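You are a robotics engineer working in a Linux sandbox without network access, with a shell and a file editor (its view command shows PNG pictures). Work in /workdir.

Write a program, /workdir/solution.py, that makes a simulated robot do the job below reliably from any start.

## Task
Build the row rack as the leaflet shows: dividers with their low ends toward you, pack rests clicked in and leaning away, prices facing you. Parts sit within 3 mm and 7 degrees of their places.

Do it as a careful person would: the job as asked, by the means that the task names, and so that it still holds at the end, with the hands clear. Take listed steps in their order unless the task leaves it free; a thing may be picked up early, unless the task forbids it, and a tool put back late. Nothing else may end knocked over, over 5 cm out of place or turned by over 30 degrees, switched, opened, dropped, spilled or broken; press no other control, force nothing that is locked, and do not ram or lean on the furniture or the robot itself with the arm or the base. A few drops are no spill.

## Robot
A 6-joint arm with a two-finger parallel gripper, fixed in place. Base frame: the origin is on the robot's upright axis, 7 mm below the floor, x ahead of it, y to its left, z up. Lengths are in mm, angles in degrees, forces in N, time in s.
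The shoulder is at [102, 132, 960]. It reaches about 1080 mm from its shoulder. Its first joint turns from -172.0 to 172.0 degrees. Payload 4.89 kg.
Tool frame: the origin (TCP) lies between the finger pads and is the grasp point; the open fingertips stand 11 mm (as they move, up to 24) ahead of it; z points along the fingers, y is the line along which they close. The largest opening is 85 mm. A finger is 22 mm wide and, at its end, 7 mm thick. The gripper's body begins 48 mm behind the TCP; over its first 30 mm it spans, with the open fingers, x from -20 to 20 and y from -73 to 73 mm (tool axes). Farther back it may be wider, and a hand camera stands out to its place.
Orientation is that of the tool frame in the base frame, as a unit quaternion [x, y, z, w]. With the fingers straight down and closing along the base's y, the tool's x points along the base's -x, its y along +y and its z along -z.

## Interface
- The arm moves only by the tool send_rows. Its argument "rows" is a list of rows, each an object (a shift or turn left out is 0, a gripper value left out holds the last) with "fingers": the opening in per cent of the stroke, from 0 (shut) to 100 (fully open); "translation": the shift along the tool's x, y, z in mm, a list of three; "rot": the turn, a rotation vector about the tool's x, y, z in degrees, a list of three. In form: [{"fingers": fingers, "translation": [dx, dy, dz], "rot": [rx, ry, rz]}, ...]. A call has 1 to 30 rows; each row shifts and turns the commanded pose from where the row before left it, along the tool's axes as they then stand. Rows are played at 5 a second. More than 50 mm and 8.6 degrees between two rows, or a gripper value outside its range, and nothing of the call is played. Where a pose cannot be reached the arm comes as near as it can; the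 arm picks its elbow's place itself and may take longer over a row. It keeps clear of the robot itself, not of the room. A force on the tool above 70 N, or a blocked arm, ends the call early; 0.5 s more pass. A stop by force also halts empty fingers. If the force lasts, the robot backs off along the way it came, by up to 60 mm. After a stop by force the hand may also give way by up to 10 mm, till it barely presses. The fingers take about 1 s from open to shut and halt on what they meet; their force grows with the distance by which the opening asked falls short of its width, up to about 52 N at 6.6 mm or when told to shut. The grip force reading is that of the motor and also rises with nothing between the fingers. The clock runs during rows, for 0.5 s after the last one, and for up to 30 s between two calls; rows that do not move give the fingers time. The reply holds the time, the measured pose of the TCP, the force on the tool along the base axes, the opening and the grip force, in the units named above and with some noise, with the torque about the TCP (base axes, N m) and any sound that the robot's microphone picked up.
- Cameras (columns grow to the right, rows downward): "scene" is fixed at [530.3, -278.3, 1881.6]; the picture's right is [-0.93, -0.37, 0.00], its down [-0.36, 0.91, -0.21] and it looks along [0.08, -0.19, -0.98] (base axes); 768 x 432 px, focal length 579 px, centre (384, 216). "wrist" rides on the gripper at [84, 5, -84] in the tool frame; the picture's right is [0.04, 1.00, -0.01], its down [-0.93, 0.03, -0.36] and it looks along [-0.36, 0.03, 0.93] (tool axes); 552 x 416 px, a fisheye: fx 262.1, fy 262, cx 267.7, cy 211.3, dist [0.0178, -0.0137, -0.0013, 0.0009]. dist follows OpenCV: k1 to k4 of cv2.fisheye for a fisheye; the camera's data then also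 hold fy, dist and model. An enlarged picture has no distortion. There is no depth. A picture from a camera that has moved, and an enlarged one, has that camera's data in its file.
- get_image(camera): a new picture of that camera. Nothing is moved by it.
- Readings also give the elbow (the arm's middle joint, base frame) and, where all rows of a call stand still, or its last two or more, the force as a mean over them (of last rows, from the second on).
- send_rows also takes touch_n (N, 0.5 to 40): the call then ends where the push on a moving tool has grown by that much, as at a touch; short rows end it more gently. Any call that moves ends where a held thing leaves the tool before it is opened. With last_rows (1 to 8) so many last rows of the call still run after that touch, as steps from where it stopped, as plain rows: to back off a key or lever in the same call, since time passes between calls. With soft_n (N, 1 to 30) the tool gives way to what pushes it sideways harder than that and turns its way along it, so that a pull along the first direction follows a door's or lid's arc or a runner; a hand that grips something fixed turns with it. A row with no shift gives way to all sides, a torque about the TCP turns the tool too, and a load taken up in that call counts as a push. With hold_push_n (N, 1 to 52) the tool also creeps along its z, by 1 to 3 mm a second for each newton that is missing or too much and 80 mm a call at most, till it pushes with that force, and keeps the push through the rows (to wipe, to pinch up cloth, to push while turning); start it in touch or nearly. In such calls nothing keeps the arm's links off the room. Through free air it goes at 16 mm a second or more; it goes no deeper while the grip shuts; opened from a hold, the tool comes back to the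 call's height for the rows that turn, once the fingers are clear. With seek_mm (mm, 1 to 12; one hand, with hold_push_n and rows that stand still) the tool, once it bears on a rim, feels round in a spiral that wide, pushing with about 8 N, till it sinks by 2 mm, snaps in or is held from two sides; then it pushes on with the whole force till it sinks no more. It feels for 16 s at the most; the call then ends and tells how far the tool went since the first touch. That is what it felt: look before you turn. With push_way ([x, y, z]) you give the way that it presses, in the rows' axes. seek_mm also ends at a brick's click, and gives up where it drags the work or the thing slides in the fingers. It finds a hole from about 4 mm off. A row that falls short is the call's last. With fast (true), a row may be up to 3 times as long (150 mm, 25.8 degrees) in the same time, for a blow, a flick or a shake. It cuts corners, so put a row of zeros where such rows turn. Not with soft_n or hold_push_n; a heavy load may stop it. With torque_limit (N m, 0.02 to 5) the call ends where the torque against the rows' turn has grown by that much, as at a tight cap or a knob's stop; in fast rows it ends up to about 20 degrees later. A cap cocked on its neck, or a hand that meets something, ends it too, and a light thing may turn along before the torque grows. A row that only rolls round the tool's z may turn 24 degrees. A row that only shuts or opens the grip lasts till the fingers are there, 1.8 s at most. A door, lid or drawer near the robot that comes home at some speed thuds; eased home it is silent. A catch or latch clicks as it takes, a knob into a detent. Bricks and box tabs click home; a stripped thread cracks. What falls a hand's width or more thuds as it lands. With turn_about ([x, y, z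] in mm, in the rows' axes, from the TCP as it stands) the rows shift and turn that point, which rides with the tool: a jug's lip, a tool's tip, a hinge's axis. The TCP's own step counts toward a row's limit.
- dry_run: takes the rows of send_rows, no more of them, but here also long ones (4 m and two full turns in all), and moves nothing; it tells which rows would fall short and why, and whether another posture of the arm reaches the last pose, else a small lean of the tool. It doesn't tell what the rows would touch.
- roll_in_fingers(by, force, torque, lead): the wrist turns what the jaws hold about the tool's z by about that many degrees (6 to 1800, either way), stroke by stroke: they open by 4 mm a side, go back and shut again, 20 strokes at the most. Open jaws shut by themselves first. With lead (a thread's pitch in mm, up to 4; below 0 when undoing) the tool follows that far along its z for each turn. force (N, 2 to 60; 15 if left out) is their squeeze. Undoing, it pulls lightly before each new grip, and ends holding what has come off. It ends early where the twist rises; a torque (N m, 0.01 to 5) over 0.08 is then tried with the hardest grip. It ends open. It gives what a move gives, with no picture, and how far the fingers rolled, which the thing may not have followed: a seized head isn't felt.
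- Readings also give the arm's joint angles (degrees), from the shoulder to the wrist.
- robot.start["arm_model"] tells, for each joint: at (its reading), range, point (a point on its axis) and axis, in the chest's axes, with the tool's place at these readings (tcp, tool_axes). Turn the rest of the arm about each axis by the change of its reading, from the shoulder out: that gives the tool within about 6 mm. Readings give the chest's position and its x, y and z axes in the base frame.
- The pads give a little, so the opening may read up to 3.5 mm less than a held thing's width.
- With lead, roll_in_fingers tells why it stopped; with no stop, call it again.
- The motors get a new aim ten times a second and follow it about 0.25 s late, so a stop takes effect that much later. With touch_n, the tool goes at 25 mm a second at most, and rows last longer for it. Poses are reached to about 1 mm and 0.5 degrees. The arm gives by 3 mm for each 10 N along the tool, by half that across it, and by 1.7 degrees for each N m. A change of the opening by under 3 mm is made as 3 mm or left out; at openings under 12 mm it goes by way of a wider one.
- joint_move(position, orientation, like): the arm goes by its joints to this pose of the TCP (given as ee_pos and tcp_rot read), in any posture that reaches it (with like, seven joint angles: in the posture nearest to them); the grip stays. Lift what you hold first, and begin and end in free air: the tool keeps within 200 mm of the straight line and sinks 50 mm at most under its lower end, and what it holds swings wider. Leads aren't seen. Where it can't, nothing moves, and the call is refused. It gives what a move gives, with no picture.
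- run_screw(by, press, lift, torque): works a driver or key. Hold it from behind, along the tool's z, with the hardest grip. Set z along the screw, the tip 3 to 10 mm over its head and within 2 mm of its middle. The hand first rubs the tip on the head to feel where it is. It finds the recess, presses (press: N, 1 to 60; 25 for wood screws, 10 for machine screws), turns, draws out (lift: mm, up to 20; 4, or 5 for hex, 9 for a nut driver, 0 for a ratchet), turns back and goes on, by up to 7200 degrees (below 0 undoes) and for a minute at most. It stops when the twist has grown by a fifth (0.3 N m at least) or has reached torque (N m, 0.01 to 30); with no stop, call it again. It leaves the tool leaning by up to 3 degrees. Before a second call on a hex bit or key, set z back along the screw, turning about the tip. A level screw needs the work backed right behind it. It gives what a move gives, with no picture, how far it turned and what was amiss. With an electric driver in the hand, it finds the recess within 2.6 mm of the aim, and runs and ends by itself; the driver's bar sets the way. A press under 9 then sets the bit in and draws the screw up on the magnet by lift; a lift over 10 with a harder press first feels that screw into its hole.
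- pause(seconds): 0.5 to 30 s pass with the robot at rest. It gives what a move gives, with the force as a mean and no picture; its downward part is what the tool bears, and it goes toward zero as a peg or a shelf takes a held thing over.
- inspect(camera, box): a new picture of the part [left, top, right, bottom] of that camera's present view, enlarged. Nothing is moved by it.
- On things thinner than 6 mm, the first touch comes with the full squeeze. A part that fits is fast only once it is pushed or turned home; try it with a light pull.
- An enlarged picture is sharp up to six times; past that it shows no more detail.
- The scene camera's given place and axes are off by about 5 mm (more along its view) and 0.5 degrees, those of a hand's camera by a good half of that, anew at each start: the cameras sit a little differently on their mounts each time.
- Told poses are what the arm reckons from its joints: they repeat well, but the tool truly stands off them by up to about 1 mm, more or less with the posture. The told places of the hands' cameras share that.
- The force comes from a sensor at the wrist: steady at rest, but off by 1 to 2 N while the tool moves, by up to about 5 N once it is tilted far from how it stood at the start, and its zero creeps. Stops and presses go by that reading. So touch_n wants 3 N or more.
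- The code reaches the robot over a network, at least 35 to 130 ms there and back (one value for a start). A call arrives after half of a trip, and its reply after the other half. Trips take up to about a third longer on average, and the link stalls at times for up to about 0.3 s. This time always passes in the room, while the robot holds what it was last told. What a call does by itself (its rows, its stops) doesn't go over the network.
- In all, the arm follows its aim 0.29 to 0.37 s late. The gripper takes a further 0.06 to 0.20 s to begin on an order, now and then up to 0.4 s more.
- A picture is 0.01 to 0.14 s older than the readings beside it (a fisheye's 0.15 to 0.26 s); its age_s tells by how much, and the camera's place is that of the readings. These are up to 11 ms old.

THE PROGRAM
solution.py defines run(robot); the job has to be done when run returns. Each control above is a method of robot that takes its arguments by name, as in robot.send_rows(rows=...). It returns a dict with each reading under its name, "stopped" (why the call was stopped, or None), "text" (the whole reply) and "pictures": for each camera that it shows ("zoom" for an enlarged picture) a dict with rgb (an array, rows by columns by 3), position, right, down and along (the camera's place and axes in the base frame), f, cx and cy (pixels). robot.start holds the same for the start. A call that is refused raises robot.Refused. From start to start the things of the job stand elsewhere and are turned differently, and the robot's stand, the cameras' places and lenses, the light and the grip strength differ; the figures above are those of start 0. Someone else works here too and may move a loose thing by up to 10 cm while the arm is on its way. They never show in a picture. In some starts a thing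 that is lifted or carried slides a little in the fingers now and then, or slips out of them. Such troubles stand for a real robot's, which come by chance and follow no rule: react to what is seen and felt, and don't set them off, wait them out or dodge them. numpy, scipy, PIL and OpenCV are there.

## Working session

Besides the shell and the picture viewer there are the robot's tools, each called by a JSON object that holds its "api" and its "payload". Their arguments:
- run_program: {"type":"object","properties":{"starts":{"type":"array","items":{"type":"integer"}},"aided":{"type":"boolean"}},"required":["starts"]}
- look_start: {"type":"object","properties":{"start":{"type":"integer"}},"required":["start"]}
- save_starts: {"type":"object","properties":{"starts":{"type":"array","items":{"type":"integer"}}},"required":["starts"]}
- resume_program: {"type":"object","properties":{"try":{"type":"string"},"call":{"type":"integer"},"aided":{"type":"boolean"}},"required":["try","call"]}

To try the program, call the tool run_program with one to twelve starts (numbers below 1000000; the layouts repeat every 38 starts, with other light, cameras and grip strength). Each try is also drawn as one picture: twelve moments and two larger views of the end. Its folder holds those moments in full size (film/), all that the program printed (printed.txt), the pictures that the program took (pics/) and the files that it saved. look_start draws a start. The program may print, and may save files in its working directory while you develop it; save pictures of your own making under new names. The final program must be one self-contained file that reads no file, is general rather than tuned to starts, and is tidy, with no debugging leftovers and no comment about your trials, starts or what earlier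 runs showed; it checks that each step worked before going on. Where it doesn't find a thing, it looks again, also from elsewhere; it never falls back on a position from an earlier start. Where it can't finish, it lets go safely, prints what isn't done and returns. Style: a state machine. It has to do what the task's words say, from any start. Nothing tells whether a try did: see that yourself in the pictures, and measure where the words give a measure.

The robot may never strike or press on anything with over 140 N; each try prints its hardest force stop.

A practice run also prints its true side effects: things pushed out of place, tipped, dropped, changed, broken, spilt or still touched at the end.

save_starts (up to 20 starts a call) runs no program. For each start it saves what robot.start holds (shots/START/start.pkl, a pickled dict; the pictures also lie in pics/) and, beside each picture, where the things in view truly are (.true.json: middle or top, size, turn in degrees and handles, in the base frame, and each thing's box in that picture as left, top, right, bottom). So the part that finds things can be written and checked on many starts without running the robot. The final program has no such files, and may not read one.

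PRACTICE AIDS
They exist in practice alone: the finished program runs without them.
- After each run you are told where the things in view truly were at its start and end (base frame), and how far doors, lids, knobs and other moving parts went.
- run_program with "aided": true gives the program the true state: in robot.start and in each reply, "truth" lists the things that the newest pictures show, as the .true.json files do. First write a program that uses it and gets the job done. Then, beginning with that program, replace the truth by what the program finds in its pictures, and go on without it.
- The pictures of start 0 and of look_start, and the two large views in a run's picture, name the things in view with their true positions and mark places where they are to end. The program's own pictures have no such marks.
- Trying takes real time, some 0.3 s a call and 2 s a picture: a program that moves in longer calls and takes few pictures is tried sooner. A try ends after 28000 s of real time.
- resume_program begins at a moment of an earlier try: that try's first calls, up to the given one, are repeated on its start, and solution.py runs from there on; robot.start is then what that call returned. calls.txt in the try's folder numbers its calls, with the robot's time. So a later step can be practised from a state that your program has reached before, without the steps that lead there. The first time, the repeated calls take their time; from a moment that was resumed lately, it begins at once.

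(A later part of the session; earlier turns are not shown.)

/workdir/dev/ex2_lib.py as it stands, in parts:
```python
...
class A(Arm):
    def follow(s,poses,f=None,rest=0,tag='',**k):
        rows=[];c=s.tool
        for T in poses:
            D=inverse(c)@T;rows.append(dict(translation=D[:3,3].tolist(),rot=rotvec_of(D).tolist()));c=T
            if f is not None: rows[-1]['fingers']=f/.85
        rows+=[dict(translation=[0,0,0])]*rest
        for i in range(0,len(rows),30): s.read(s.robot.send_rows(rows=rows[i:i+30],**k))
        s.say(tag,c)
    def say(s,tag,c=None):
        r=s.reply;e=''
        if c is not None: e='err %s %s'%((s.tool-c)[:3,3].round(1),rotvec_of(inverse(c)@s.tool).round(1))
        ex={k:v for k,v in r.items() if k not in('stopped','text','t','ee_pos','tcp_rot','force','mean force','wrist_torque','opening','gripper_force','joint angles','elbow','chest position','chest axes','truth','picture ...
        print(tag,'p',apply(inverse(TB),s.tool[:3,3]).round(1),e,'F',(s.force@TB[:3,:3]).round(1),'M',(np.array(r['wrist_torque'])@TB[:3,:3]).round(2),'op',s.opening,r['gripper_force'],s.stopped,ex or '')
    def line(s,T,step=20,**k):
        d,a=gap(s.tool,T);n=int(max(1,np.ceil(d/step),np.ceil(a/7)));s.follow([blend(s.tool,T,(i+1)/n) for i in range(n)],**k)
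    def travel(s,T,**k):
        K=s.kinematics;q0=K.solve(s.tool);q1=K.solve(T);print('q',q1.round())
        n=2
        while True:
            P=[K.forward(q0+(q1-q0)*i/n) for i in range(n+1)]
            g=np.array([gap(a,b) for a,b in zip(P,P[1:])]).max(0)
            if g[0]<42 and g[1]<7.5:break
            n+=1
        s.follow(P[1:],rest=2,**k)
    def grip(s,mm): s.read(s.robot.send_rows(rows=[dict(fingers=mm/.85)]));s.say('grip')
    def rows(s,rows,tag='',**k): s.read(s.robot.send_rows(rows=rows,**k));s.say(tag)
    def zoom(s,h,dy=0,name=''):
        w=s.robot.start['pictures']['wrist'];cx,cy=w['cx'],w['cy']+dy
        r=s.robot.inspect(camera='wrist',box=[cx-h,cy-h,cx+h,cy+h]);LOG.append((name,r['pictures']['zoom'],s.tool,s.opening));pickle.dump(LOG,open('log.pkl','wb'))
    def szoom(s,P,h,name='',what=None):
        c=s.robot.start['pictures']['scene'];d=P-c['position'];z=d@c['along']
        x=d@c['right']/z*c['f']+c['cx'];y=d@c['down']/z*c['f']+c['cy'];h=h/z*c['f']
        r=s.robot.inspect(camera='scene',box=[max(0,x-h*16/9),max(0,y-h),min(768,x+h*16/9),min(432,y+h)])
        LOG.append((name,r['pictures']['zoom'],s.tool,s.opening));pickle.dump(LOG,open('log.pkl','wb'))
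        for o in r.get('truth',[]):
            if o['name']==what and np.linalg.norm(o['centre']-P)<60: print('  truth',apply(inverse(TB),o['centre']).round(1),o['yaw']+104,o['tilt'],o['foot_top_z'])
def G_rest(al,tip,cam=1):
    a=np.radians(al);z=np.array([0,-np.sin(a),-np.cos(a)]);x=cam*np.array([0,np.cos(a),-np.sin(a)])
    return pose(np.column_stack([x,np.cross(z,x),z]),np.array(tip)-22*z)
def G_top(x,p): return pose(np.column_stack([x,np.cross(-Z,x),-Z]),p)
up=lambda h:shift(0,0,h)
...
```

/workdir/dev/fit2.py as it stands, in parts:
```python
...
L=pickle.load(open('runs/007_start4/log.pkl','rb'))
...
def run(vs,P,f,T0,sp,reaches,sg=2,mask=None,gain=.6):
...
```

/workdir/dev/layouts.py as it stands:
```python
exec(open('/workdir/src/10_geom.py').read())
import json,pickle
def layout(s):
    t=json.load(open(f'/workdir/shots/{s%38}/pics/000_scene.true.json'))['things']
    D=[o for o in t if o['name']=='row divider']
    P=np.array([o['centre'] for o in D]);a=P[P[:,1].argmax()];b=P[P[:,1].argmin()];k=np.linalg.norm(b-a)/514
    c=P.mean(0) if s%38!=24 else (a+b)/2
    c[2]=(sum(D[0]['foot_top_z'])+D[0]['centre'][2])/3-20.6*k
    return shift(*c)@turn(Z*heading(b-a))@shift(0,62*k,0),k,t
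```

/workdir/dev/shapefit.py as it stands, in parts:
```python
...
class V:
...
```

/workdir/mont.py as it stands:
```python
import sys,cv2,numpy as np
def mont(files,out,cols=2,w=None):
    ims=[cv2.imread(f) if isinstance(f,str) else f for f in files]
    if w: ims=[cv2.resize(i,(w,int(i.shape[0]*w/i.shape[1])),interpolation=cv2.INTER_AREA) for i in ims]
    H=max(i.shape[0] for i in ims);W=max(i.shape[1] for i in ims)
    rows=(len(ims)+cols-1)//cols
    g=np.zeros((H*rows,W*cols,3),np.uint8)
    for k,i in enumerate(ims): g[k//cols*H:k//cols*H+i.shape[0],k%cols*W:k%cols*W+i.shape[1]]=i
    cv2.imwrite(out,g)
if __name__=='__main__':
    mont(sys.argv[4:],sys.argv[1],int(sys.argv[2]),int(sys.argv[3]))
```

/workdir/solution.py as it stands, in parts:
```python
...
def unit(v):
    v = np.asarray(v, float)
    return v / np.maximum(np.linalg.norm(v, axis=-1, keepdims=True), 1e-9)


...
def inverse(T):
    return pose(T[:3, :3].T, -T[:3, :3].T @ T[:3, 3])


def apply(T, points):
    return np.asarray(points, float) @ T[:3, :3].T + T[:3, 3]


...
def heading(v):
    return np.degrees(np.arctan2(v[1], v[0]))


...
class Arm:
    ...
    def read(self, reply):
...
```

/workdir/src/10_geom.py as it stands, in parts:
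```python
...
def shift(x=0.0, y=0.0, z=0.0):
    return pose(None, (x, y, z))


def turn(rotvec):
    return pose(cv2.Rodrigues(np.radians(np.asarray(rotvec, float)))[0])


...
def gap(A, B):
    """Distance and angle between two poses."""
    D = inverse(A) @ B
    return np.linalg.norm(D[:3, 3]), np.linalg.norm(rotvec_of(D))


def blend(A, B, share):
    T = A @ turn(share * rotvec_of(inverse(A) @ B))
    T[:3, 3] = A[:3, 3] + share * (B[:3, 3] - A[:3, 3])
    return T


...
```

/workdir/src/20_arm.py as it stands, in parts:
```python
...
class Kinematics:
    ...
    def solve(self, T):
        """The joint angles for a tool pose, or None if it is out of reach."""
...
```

```bash
cd /workdir
python3 - <<'EOF'
exec(open('/workdir/dev/layouts.py').read())
E={4:[(525,0),(768,250)],16:[(505,0),(768,215)],22:[(497,0),(768,262)],9:[(465,0),(768,183)],13:[(495,0),(768,322)],18:[(0,182),(320,0)],12:[(0,62),(430,0)],15:[(400,0),(768,85)],19:[(490,0),(768,75)],1:[(0,205),(295,0)],8:[(0,118),(185,0)],0:[(0,50),(330,0)]}
A=[];b=[]
for s,pp in E.items():
    TB,k,t=layout(s);p=pickle.load(open(f'shots/{s}/start.pkl','rb'))['pictures']['scene']
    o=apply(inverse(TB),p['position'])
    for u,v in pp:
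        d=(p['along']+p['right']*(u-384)/p['f']+p['down']*(v-216)/p['f'])@TB[:3,:3]
        n=unit([d[2],-d[1]]);A.append(n);b.append(n@o[1:])
    print(s,o.round(),[int(o[1]+d[1]/d[2]*(z-o[2])) for z in (200,300,400,500)])
x=np.linalg.lstsq(np.array(A),np.array(b))[0];print(x,(A@x-b).round())
for s in range(38):
    TB,k,t=layout(s)
    for o in t:
        if o['name'] in('row rack leaflet','row rack base'): print(s,round(k,3),o['name'][9:],apply(inverse(TB),o['centre']).round(1),o['size'],round(o['yaw']-heading(TB[:,0]),1),end='; ')
print()
for s,pp in {12:[(175,101),(611,27),(718,304),(201,410)],2:[(189,383)],0:[(130,58)],8:[(41,226),(727,80)],15:[(263,60),(708,158),(139,331)],19:[(138,195),(345,79)],6:[(105,318),(192,22)],10:[(66,316)]}.items():
    TB,k,t=layout(s);p=pickle.load(open(f'shots/{s}/start.pkl','rb'))['pictures']['scene'];o=apply(inverse(TB),p['position'])
    print(s,'robot',apply(inverse(TB),[60,0,960]).round(),end=' ')
    for u,v in pp:
        d=(p['along']+p['right']*(u-384)/p['f']+p['down']*(v-216)/p['f'])@TB[:3,:3];print((o+d*(-26-o[2])/d[2]).round(),end=' ')
    print()
EOF
```

```text
4 [ 292. -295.  989.] [371, 286, 202, 117]
16 [ 151. -294. 1027.] [294, 222, 151, 80]
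22 [ 295. -308. 1024.] [332, 254, 176, 99]
9 [ 271. -378. 1139.] [336, 260, 183, 107]
13 [ 237. -304. 1033.] [263, 194, 126, 58]
18 [-211. -339. 1027.] [301, 223, 146, 69]
12 [ -94. -555. 1359.] [364, 284, 205, 126]
15 [ 123. -619. 1303.] [405, 312, 219, 126]
19 [ 691. -725.  987.] [820, 624, 428, 232]
1 [-182. -284. 1035.] [292, 223, 154, 85]
8 [-203. -311.  997.] [368, 283, 198, 113]
0 [ -82. -327. 1109.] [259, 194, 130, 65]
[ 17.77313627 600.65346534] [ -4.  11. -11.  -7.  -3.   2.  -4.  11.  -8. -23. -18. -21.  33.  22.
  23.  11. -37.   8.   4.  -2.  22.   7.  -5. -14.]
1 1.023 base [ 0.3  0.1 -9.3] [331.0, 129.0, 18.0] -0.0; 1 1.023 leaflet [ -0.8 230.7 105.7] [420.0, 193.0, 266.0] -0.0; 3 1.045 base [ 0.1 -0.  -9.8] [338.0, 131.0, 18.0] -0.5; 15 1.019 base [ 0.4 -0.2 -9. ] [330.0, 128.0, 17.0] 0.4; 17 1.038 base [ 0.2  0.1 -9.6] [335.0, 130.0, 18.0] 0.0; 17 1.038 leaflet [2.000e-01 2.306e+02 1.104e+02] [434.0, 199.0, 274.0] 0.0; 23 0.986 base [-0.3 -0.1 -9.7] [319.0, 124.0, 17.0] -0.3; 25 0.998 base [-0.3  0.1 -9.1] [323.0, 125.0, 17.0] 0.4; 25 0.998 leaflet [ 17.5 235.  101.9] [408.0, 187.0, 257.0] -2.6; 28 0.993 base [-3.9 -1.8 -9.2] [322.0, 125.0, 17.0] 0.5; 29 0.995 base [ 0.4 -0.2 -9.8] [322.0, 125.0, 17.0] 0.0; 35 0.979 base [ 0.4 -0.2 -9.8] [317.0, 123.0, 17.0] -0.1; 
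12 robot [  17. -780.  195.] [-482.  355.  -26.] [732. 356. -26.] [ 730. -439.  -26.] [-486. -441.  -26.] 
2 robot [ 289. -746.  194.] [-369. -433.  -26.] 
0 robot [ 158. -818.  187.] [-494.  356.  -26.] 
8 robot [ 186. -656.  197.] [-497.  359.  -26.] [ 733. -426.  -26.] 
15 robot [ 245. -618.  201.] [-486.  334.  -26.] [726. 338. -26.] [-494. -459.  -26.] 
19 robot [  48. -654.  192.] [-513. -440.  -26.] [-564.  278.  -26.] 
6 robot [  64. -782.  192.] [-494. -452.  -26.] [-587.  225.  -26.] 
10 robot [  54. -729.  196.] [-506. -446.  -26.] 
```

```bash
cd /workdir
cat > dev/fit3.py <<'EOF'
__name__='x';exec(open('/workdir/dev/fit2.py').read())
P=dict(w=33,yf=-12,yb=11.2,ytb=12.8,yt=4.8,fh=6.8,top=67.5,fl=33.6,fw=29.8,tl=18.8,tw=13,th=10,ch=1.8,cw=1.5,ty=0)
T0=shift(514,-234,756)@turn(Z*-95)@turn(X*110)@shift(0.8,0,-29)
L0=pickle.load(open('runs/008_start4/log.pkl','rb'));L1=pickle.load(open('runs/009_start4/log.pkl','rb'))
ims=run([V(L[i][1]) for i in (8,9,10,11)]+[V(L0[0][1]),V(L1[0][1])],P,rest,T0,[2,2,2,.3,1,1],[1.5,1,1,.6,.5,.4,.4],sg=1,mask=lambda p,w:w[:,2]>753)
mont([ims[i] for i in (0,2,3)],'pics/m.png',3)
EOF
python3 dev/fit3.py
```

```text
n 1086 med 0.22 inl 0.77
[-0.22 -0.   -0.06 -0.01  0.5  -0.08]
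{'w': (33.21, 0.05), 'yf': (-12.0, 1.0), 'yb': (10.86, 0.38), 'ytb': (13.92, 0.41), 'yt': (4.8, 1.0), 'fh': (7.19, 0.06), 'top': (67.63, 0.08), 'fl': (33.94, 0.13), 'fw': (29.9, 0.75), 'tl': (19.0, 0.36), 'tw': (13.33, 0.21), 'th': (9.95, 0.15), 'ch': (1.19, 0.17), 'cw': (1.7, 0.5), 'ty': (-0.97, 0.39)}
[[ 9.86000e-01  5.50000e-02  1.55000e-01  3.20541e+02]
 [ 1.65000e-01 -3.36000e-01 -9.27000e-01 -1.05416e+02]
 [ 2.00000e-03  9.40000e-01 -3.41000e-01 -7.60500e+00]
 [ 0.00000e+00  0.00000e+00  0.00000e+00  1.00000e+00]]
```

View /workdir/pics/m.png

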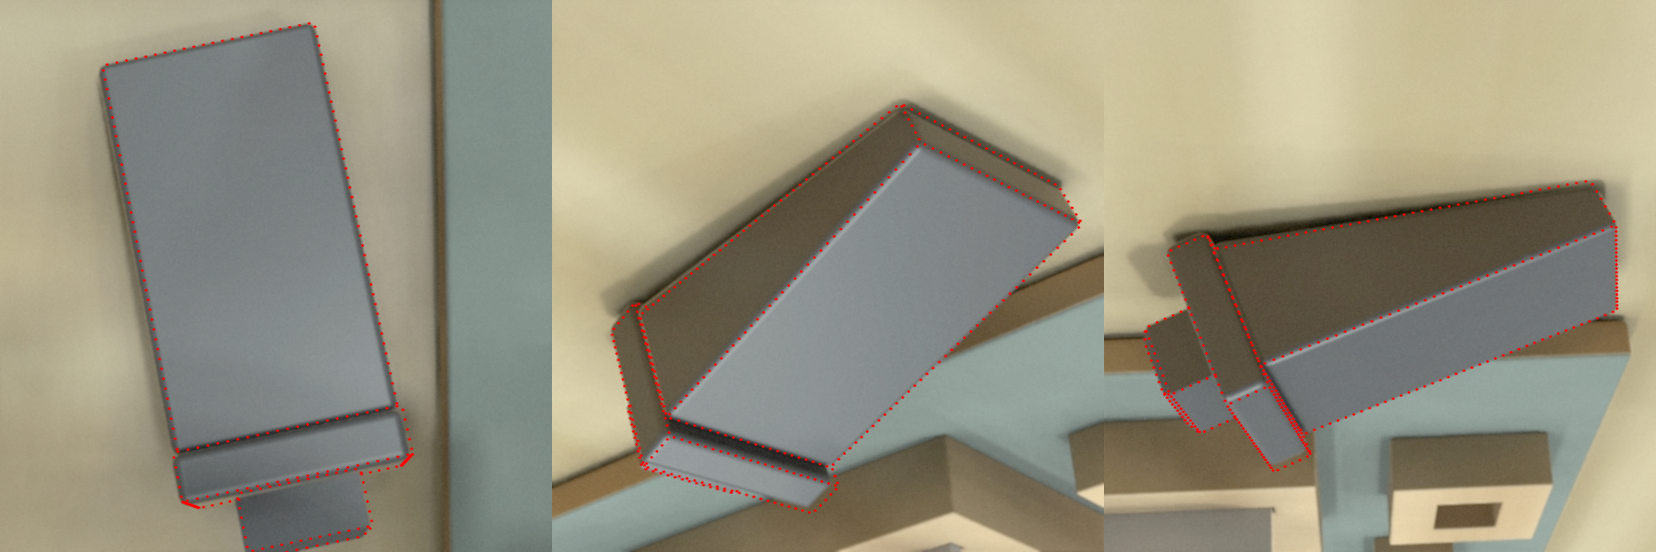

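```bash
cd /workdir; python3 - <<'EOF'
s=open('dev/ex2_lib.py').read()
s=s.replace("rows=[];c=s.tool","rows=[];c=s.aim").replace("        s.say(tag,c)\n","        s.aim=s.tool if s.stopped else c\n        if tag or s.stopped or 'out of reach' in s.reply['text']: s.say(tag,c)\n")
s=s.replace("d,a=gap(s.tool,T);","d,a=gap(s.aim,T);").replace("blend(s.tool,T,","blend(s.aim,T,").replace("q0=K.solve(s.tool)","q0=K.solve(s.aim)").replace(";print('q',q1.round())","")
s=s.replace("r['gripper_force'],s.stopped,ex or '')","r['gripper_force'],(s.stopped or '')[:200 if 'changed by' not in (s.stopped or '') else 16],ex or '')").replace("'joints allow' not in k","'joints allow' not in k and 'stopped in' not in k")
s=s.replace("s.say(tag)\n","s.say(tag);s.aim=s.tool\n")
open('dev/ex2_lib.py','w').write(s)
EOF
cat src/10_geom.py src/20_arm.py dev/ex2_lib.py > solution.py; cat >> solution.py <<'EOF'
def run(robot):
    a=A(robot);K=a.kinematics
    TR=shift(514,-234,756)@turn(Z*-95)@turn(X*110)@shift(0.6,0,-29)
    ST=TB@shift(-100,-290,-7.6)@turn(Z*-90)@turn(X*110)
    # box contact
    T=ST@G_rest(35,(0,6.5,36));a.travel(up(150)@T,f=34);a.line(up(45)@T);a.line(up(-5)@T,step=2,touch_n=4,tag='box touch 75');a.line(up(100)@T)
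    T=ST@G_rest(55,(0,6.5,36));a.travel(up(60)@T);a.line(up(15)@T);a.line(up(-10)@T,step=1.5,touch_n=4,tag='tip touch 55');a.line(up(100)@T)
    T=ST@G_rest(110,(0,6.5,36));a.travel(up(60)@T);a.line(up(5)@T);a.line(up(-20)@T,step=1.5,touch_n=4,tag='tip touch 0');a.line(up(100)@T)
    G=G_rest(110,(0,-5,28));T=TR@G
    a.travel(up(100)@T,f=50);a.line(up(30)@T);a.line(T,step=5,touch_n=6,tag='approach');a.grip(0)
    a.line(up(100)@T);a.travel(up(100)@ST@G);a.line(up(20)@ST@G);a.line(up(-2)@ST@G,step=2,touch_n=4,tag='lay');a.grip(50);a.line(up(100)@ST@G)
    G=G_rest(48,(0,6.5,34));T=ST@G
    a.travel(up(60)@T@shift(0,0,-50),f=50);a.szoom(ST[:3,3],50,'laid','pack rest');a.line(T@shift(0,0,-30),rest=2)
    a.line(T,step=5,touch_n=6,tag='approach');a.grip(0)
    a.line(up(120)@T,rest=2,tag='lift');a.zoom(100,20,'held')
    H=TB@shift(233.2,-157.2,-1.36)@turn(Z*180)
    a.travel(up(120)@H@G);a.zoom(100,20,'held');a.szoom(a.tool[:3,3],50,'held','pack rest')
    a.line(up(25)@H@G,rest=3);a.zoom(100,20,'over')
    a.line(up(-2)@H@G,step=1.5,touch_n=6,tag='into holder');a.rows([{'translation':[0,0,0]}]*3,'still');a.zoom(100,20,'in')
    a.grip(50);a.line(up(120)@a.aim,tag='up')
    for yaw in (0,70,-60,-110):
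        a.travel(H@shift(0,0,30)@turn(Z*(180+yaw))@turn(X*15)@G_top(-Y,(0,-20,110)));a.zoom(60,0,'stand')
    G=G_rest(0,(0,3,32),-1)
    a.travel(up(90)@H@G);a.szoom(H[:3,3]+30*Z,50,'stand','pack rest');a.line(up(45)@H@G,rest=2);a.zoom(70,20,'top');a.line(H@G,step=5,touch_n=6);a.grip(0);a.zoom(90,40,'held')
    a.line(up(15)@H@G,step=3,tag='out');a.line(up(120)@H@G)
    S=TB@shift(0,18.5,0)
    a.travel(up(120)@S@G@turn(X*50));a.szoom(apply(a.tool,[0,0,25]),50,'show','pack rest')
    a.travel(up(120)@S@G);a.line(up(28)@S@G,rest=3);a.zoom(90,40,'over')
    a.line(up(-2)@S@G,step=1.5,touch_n=6,tag='into socket');a.rows([{'translation':[0,0,0]}]*3,'still')
    for i in range(12):
        a.rows([{'translation':[0,0,2]}],'push')
        if a.force[2]>50:break
    a.rows([{'translation':[0,0,0]}]*3,'still');a.zoom(90,40,'in')
    for i in range(12):
        a.rows([{'translation':[0,0,-3]}],'pull')
        if a.force[2]<-4:break
    a.grip(50);a.line(up(100)@a.aim)
    for yaw in (0,80,-80):
        a.travel(S@shift(0,0,30)@turn(Z*yaw)@turn(X*25)@G_top(-Y,(0,-20,110)));a.zoom(60,0,'done')
EOF
```

```text
(no output)
```

{"api": "run_program", "payload": {"starts": [4], "aided": true}}

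```text
start 4: the program ran to its end; ended at 176 s after 99 calls; force stops 0; side effects: none; picture: runs/011_start4/film.png
truly, at the start (base frame, mm): row divider middle [722.0, 314.0, 796.0], turned 166.0 degrees; row divider middle [711.0, 268.0, 796.0], turned 166.0 degrees; row divider middle [609.0, -139.0, 796.0], turned 166.0 degrees; row divider middle [598.0, -185.0, 796.0], turned 166.0 degrees; price fence middle [581.0, 84.0, 782.0], turned 76.0 degrees; price fence middle [552.0, -32.0, 782.0], turned 76.0 degrees; price fence middle [610.0, 199.0, 782.0], turned 76.0 degrees; pack rest middle [815.0, 351.0, 761.0], turned -156.0 degrees; pack rest middle [675.0, -209.0, 764.0], turned 158.0 degrees; pack rest middle [514.0, -234.0, 756.0], turned -95.0 degrees; yellow t-shirt middle [689.0, -409.0, 786.0], its own corners (two of the hem, then the upper outer ends) [[610.0, -379.0, 750.0], [703.0, -384.0, 750.0], [681.0, -511.0, 750.0], [651.0, -322.0, 750.0]], the middle of its top edge [758.0, -497.0, 756.0], 17% lying open
truly, at the end (base frame, mm): row divider middle [723.0, 310.0, 796.0], turned 167.0 degrees; row divider middle [713.0, 263.0, 796.0], turned 168.0 degrees; row divider middle [622.0, -146.0, 796.0], turned 168.0 degrees; row divider middle [612.0, -193.0, 796.0], turned 168.0 degrees; price fence middle [588.0, 76.0, 782.0], turned 78.0 degrees; price fence middle [562.0, -40.0, 782.0], turned 78.0 degrees; price fence middle [614.0, 192.0, 782.0], turned 78.0 degrees; pack rest middle [690.0, -215.0, 764.0], turned 159.0 degrees; pack rest middle [463.0, -136.0, 764.0], turned 72.0 degrees; row rack base middle [728.0, 45.0, 766.0], turned -102.0 degrees; row rack parts board middle [695.0, 52.0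, 761.0], turned -102.0 degrees; row rack leaflet middle [948.0, -10.0, 883.0], turned -105.0 degrees
 1. ] M [-0.15 -0.09 -0.13] op 50.0 0.1  
grip p [ 233.  -159.2   52.6]  F [0.8 0.3 0.3] M [-0.05  0.11  0.02] op 0.0 33.0  
out p [ 232.8 -159.4   67.4] err [ 0.9  0.2 -0.2] [ 0.1 -0.1 -0.2] F [ 0.   0.  -0.2] M [-0.01 -0.    0.01] op 0.0 33.4  
into socket p [-0.2 22.6 51.3] err [ 1.1 -0.  -0.7] [-0.1  0.2 -0.1] F [0.1 0.1 0.3] M [-0.02  0.01  0.02] op 0.0 34.1  
still p [-0.2 22.6 51.4]  F [-0.   0.3  0.3] M [-0.05 -0.    0.02] op 0.0 34.0  
push p [-0.3 22.4 49.5]  F [-0.1  0.4  0.6] M [-0.05 -0.03  0.02] op 0.0 33.7  
push p [-0.6 22.5 47.3]  F [-0.   0.1  0.9] M [-0.03 -0.01  0.02] op 0.0 33.6  
push p [-0.1 22.6 45.7]  F [-0.4 -0.2  0.8] M [ 0.01 -0.07  0.01] op 0.0 32.8  
push p [-0.4 22.4 43.4]  F [ 0.  -0.2  0.5] M [ 0.01 -0.02  0.02] op 0.0 33.9  
push p [-0.4 22.4 41.5]  F [ 0.1 -0.1  0.5] M [-0.01  0.02  0.02] op 0.0 34.5  
push p [-0.5 22.4 39.6]  F [0.2 0.4 0.2] M [-0.07  0.04  0.  ] op 0.0 34.0  
push p [-0.3 22.3 37.4]  F [0.2 0.4 0.2] M [-0.06  0.04  0.02] op 0.0 33.6  
push p [-0.4 22.3 35.8]  F [0.5 0.  0.3] M [-0.02  0.07  0.04] op 0.0 33.6  
push p [-0.2 22.5 33.7]  F [0.2 0.4 0.4] M [-0.01  0.05  0.04] op 0.0 33.6  
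push p [-0.3 22.5 31.7]  F [0.1 0.1 0.4] M [-0.02  0.03  0.03] op 0.0 33.9  
push p [-0.3 22.3 29.7]  F [-0.   0.1  0.4] M [0.   0.02 0.01] op 0.0 33.3  
push p [-0.2 22.5 27.8]  F [ 0.4 -0.   0.1] M [0.   0.06 0.02] op 0.0 33.2  
still p [-0.2 22.5 27.9]  F [0.5 0.2 0.3] M [0.   0.06 0.02] op 0.0 33.4  
pull p [-0.3 22.2 30.7]  F [ 0.1  0.5 -0.2] M [-0.06  0.02  0.01] op 0.0 33.8  
pull p [-0.3 22.3 33.7]  F [ 0.2  0.3 -0.1] M [-0.05  0.03 -0.02] op 0.0 33.3  
pull p [-0.3 22.4 36.7]  F [ 0.2  0.6 -0.2] M [-0.09  0.04  0.  ] op 0.0 33.6  
pull p [-0.3 22.4 39.8]  F [ 0.4  0.6 -0.2] M [-0.12  0.05  0.  ] op 0.0 33.9  
pull p [-0.5 22.3 43.2]  F [-0.   0.1 -0.3] M [-0.04 -0.02  0.  ] op 0.0 33.2  
pull p [-0.4 22.5 45.8]  F [ 0.1  0.1 -0.5] M [-0.01  0.02 -0.01] op 0.0 34.1  
pull p [-0.2 22.4 48.7]  F [ 0.5  0.  -0.6] M [-0.03  0.08  0.  ] op 0.0 33.5  
pull p [-0.3 22.2 51.9]  F [ 0.5  0.3 -0.4] M [-0.04  0.05 -0.01] op 0.0 33.5  
pull p [-0.6 22.6 55. ]  F [ 0.4  0.1 -0.6] M [-0.    0.05  0.  ] op 0.0 33.5  
pull p [-0.2 22.4 57.3]  F [ 0.1 -0.1 -0.3] M [0.   0.03 0.02] op 0.0 33.7  
pull p [-0.3 22.3 60.6]  F [ 0.2  0.1 -0.5] M [-0.04  0.03 -0.01] op 0.0 33.7  
pull p [-0.3 22.3 63.3]  F [ 0.3  0.5 -0.5] M [-0.08  0.02  0.  ] op 0.0 33.2  
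grip p [-0.3 22.4 63.4]  F [ 0.2  0.3 -0.4] M [-0.06  0.    0.01] op 50.0 0.1
```

```bash
cd /workdir; d=$(ls -d runs/*/ | tail -1); head -32 $d/printed.txt | cut -c1-200
```

```text
box touch 75 p [-157.8 -289.6    3.8] err [ 0.5  0.4 16.9] [-0.1 -0.4 -0.1] F [-1.2  0.3  1.7] M [-0.03  0.01 -0.08] op 33.7 0.0 stopped in row 1 
tip touch 55 p [-154.5 -290.3   -2.9] err [-0.1  0.5  8.3] [0.3 0.6 0.1] F [-1.1 -0.3  1.5] M [-0.02 -0.08  0.02] op 33.7 0.0 stopped in row 1 
tip touch 0 p [-136.3 -289.9   -1.6] err [ 0.1  0.2 10.2] [-0.  -0.2  0.1] F [0.2 0.4 0.8] M [-0.03  0.05 -0.01] op 33.7 0.3 stopped in row 1 
approach p [ 323.6 -129.7    4.3] err [0.1 0.7 4.4] [ 0.3 -0.   0. ] F [0.5 0.3 1.6] M [0.01 0.09 0.01] op 49.6 0.4 stopped in row 6 
grip p [ 323.7 -129.8    5.5]  F [-0.8 -0.2  2.8] M [0.05 0.14 0.02] op 34.4 41.9  
lay p [-124.2 -290.2    5.9] err [-0.3 -0.3  7.8] [-0.   0.4  0.2] F [ 0.5 -0.4  1. ] M [0.01 0.11 0.01] op 34.4 41.3 stopped in row 8 
grip p [-124.2 -290.2    5.9]  F [ 0.4 -0.1  0.6] M [0.   0.03 0.01] op 50.0 0.0  
  truth [-125.8 -290.9  -17.7] 270.0 110 [728.0, 783.0]
approach p [-153.5 -290.4   -2.8] err [-0.4 -0.   0. ] [ 0.5 -0.1 -0.4] F [-1.1 -0.1  0.8] M [-0.04 -0.06 -0.02] op 50.0 0.1  
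grip p [-153.5 -290.3   -2.7]  F [-1.3  0.1  0.8] M [-0.06 -0.12 -0.06] op 34.4 40.5  
lift p [-153.1 -290.4  116.9] err [-0.5 -0.4 -0.3] [ 0.5 -0.2 -0.3] F [-0.7 -0.3  0.3] M [-0.06 -0.15 -0.05] op 34.4 40.0  
  truth [ 232.5 -153.2  146.3] 180.0 4 [880.0, 960.0]
into holder p [ 233.  -179.4   55.4] err [ 0.7  0.1 10.1] [-0.2 -0.2 -0.2] F [-0.9 -0.2  2.4] M [-0.26 -0.12 -0.11] op 34.4 40.1 stopped in row 1 
still p [ 233.  -179.4   55.4]  F [-0.9 -0.4  2.2] M [-0.27 -0.1  -0.13] op 34.4 39.9  
grip p [ 233.2 -178.9   55.6]  F [-1.  -0.5  1.8] M [-0.19 -0.1  -0.12] op 50.0 0.0  
up p [ 233.2 -178.2  175.2] err [ 1.1 -0.5 -0.2] [-0.   0.3  0.1] F [-0.7 -0.1  1. ] M [-0.15 -0.09 -0.13] op 50.0 0.1  
grip p [ 233.  -159.2   52.6]  F [0.8 0.3 0.3] M [-0.05  0.11  0.02] op 0.0 33.0  
out p [ 232.8 -159.4   67.4] err [ 0.9  0.2 -0.2] [ 0.1 -0.1 -0.2] F [ 0.   0.  -0.2] M [-0.01 -0.    0.01] op 0.0 33.4  
into socket p [-0.2 22.6 51.3] err [ 1.1 -0.  -0.7] [-0.1  0.2 -0.1] F [0.1 0.1 0.3] M [-0.02  0.01  0.02] op 0.0 34.1  
still p [-0.2 22.6 51.4]  F [-0.   0.3  0.3] M [-0.05 -0.    0.02] op 0.0 34.0  
push p [-0.3 22.4 49.5]  F [-0.1  0.4  0.6] M [-0.05 -0.03  0.02] op 0.0 33.7  
push p [-0.6 22.5 47.3]  F [-0.   0.1  0.9] M [-0.03 -0.01  0.02] op 0.0 33.6  
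push p [-0.1 22.6 45.7]  F [-0.4 -0.2  0.8] M [ 0.01 -0.07  0.01] op 0.0 32.8  
push p [-0.4 22.4 43.4]  F [ 0.  -0.2  0.5] M [ 0.01 -0.02  0.02] op 0.0 33.9  
push p [-0.4 22.4 41.5]  F [ 0.1 -0.1  0.5] M [-0.01  0.02  0.02] op 0.0 34.5  
push p [-0.5 22.4 39.6]  F [0.2 0.4 0.2] M [-0.07  0.04  0.  ] op 0.0 34.0  
push p [-0.3 22.3 37.4]  F [0.2 0.4 0.2] M [-0.06  0.04  0.02] op 0.0 33.6  
push p [-0.4 22.3 35.8]  F [0.5 0.  0.3] M [-0.02  0.07  0.04] op 0.0 33.6  
push p [-0.2 22.5 33.7]  F [0.2 0.4 0.4] M [-0.01  0.05  0.04] op 0.0 33.6  
push p [-0.3 22.5 31.7]  F [0.1 0.1 0.4] M [-0.02  0.03  0.03] op 0.0 33.9  
push p [-0.3 22.3 29.7]  F [-0.   0.1  0.4] M [0.   0.02 0.01] op 0.0 33.3  
push p [-0.2 22.5 27.8]  F [ 0.4 -0.   0.1] M [0.   0.06 0.02] op 0.0 33.2  
```

```bash
cd /workdir && ls && cat src/10_geom.py
```

```text
dev
lay.py
mont.py
ortho_all.py
pics
runs
shots
solution.py
src
start0
import itertools

import cv2
import numpy as np
from scipy.spatial import ConvexHull
from scipy.spatial.transform import Rotation

X, Y, Z = np.eye(3)


# --------------------------------------------------------------------------- poses (4 x 4, mm and degrees)

def unit(v):
    v = np.asarray(v, float)
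    return v / np.maximum(np.linalg.norm(v, axis=-1, keepdims=True), 1e-9)


def pose(rotation=None, position=(0, 0, 0)):
    T = np.eye(4)
    if rotation is not None:
        T[:3, :3] = rotation
    T[:3, 3] = position
    return T


def shift(x=0.0, y=0.0, z=0.0):
    return pose(None, (x, y, z))


def turn(rotvec):
    return pose(cv2.Rodrigues(np.radians(np.asarray(rotvec, float)))[0])


def rotvec_of(T):
    return Rotation.from_matrix(T[:3, :3]).as_rotvec(degrees=True)


def twist(six):
    """The pose made of a shift (first three values) and a rotation vector (last three)."""
    return shift(*six[:3]) @ turn(six[3:6])


def inverse(T):
    return pose(T[:3, :3].T, -T[:3, :3].T @ T[:3, 3])


def apply(T, points):
    return np.asarray(points, float) @ T[:3, :3].T + T[:3, 3]


def gap(A, B):
    """Distance and angle between two poses."""
    D = inverse(A) @ B
    return np.linalg.norm(D[:3, 3]), np.linalg.norm(rotvec_of(D))


def blend(A, B, share):
    T = A @ turn(share * rotvec_of(inverse(A) @ B))
    T[:3, 3] = A[:3, 3] + share * (B[:3, 3] - A[:3, 3])
    return T


def heading(v):
    return np.degrees(np.arctan2(v[1], v[0]))


def angle_between(a, b):
    return np.degrees(np.arccos(np.clip(unit(a) @ unit(b), -1, 1)))


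# --------------------------------------------------------------------------- shapes

def box(x, y, z):
    return np.array(list(itertools.product(x, y, z)), float)


def block(cx, cy, length, width, z):
    return box((cx - length / 2, cx + length / 2), (cy - width / 2, cy + width / 2), z)


def rim(cx, cy, length, width, z):
    return block(cx, cy, length, width, (z,))[[0, 1, 3, 2]]


def rounded(corners):
    """Outline of a convex polygon given as (x, y, corner radius)."""
    corners = np.array(corners, float)
    outline = []
    for i, (x, y, radius) in enumerate(corners):
        here = np.array([x, y])
        a, b = unit(corners[i - 1, :2] - here), unit(corners[(i + 1) % len(corners), :2] - here)
        half = np.arccos(a @ b) / 2
        centre = here + unit(a + b) * radius / np.sin(half)
        first, last = (here + d * radius / np.tan(half) - centre for d in (a, b))
        outline += [centre + radius * unit(first + t * (last - first)) for t in np.linspace(0, 1, 5)]
    return np.array(outline)


class Shape:
    """Convex solids, with points along the edges that a camera can make out."""

    def __init__(self, solids, rims=(), spacing=3.0):
        self.solids = [np.asarray(s, float) for s in solids]
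        self.corners = np.vstack(self.solids)
        self.planes, edges = [], []
        for solid in self.solids:
            hull = ConvexHull(solid)
            self.planes.append(np.unique(hull.equations.round(5), axis=0))
            for i, j in ((i, j) for i, row in enumerate(hull.neighbors) for j in row if j > i):
                first, second = hull.equations[i, :3], hull.equations[j, :3]
                if first @ second < 0.9999:
                    a, b = np.intersect1d(hull.simplices[i], hull.simplices[j])
                    edges.append((solid[a], solid[b], first, second))
        for loop in rims:
            edges += [(loop[i - 1], loop[i], Z, -Z) for i in range(len(loop))]
        rows = []
        for a, b, first, second in edges:
            length = np.linalg.norm(b - a)
            count = int(round(length / spacing))
            rows += [(a + (b - a) * (i + 0.5) / count, (b - a) / length, first, second) for i in range(count)]
        self.points, self.tangents, self.side_a, self.side_b = (np.array(c) for c in zip(*rows))

    def distance(self, points):
        """About how far points (in the shape's frame) lie outside the shape; negative inside."""
        return np.min([(points @ p[:, :3].T + p[:, 3]).max(axis=1) for p in self.planes], axis=0)

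    def hides(self, eye, points, grow=-0.15):
        """Which points (in the shape's frame) the shape hides from the eye."""
        hidden = np.zeros(len(points), bool)
        for planes in self.planes:
            start = points @ planes[:, :3].T + planes[:, 3] - grow
            slope = (eye - points) @ planes[:, :3].T
            slope[np.abs(slope) < 1e-9] = 1e-9
            cross = -start / slope
            enter = np.where(slope < 0, cross, 0).max(axis=1)
            leave = np.where(slope > 0, cross, 1).min(axis=1)
            hidden |= np.maximum(enter, 0) < np.minimum(leave, 1)
        return hidden

    def visible(self, eye):
        """Which edge points show from the eye (in the shape's frame): outlines and sharp creases."""
        sight = unit(eye - self.points)
        a, b = (sight * self.side_a).sum(axis=1), (sight * self.side_b).sum(axis=1)
        sharp = (self.side_a * self.side_b).sum(axis=1) < 0.85
        shown = (np.maximum(a, b) > 0.02) & (sharp | (np.minimum(a, b) < 0))
        return shown & ~self.hides(eye, self.points)
```

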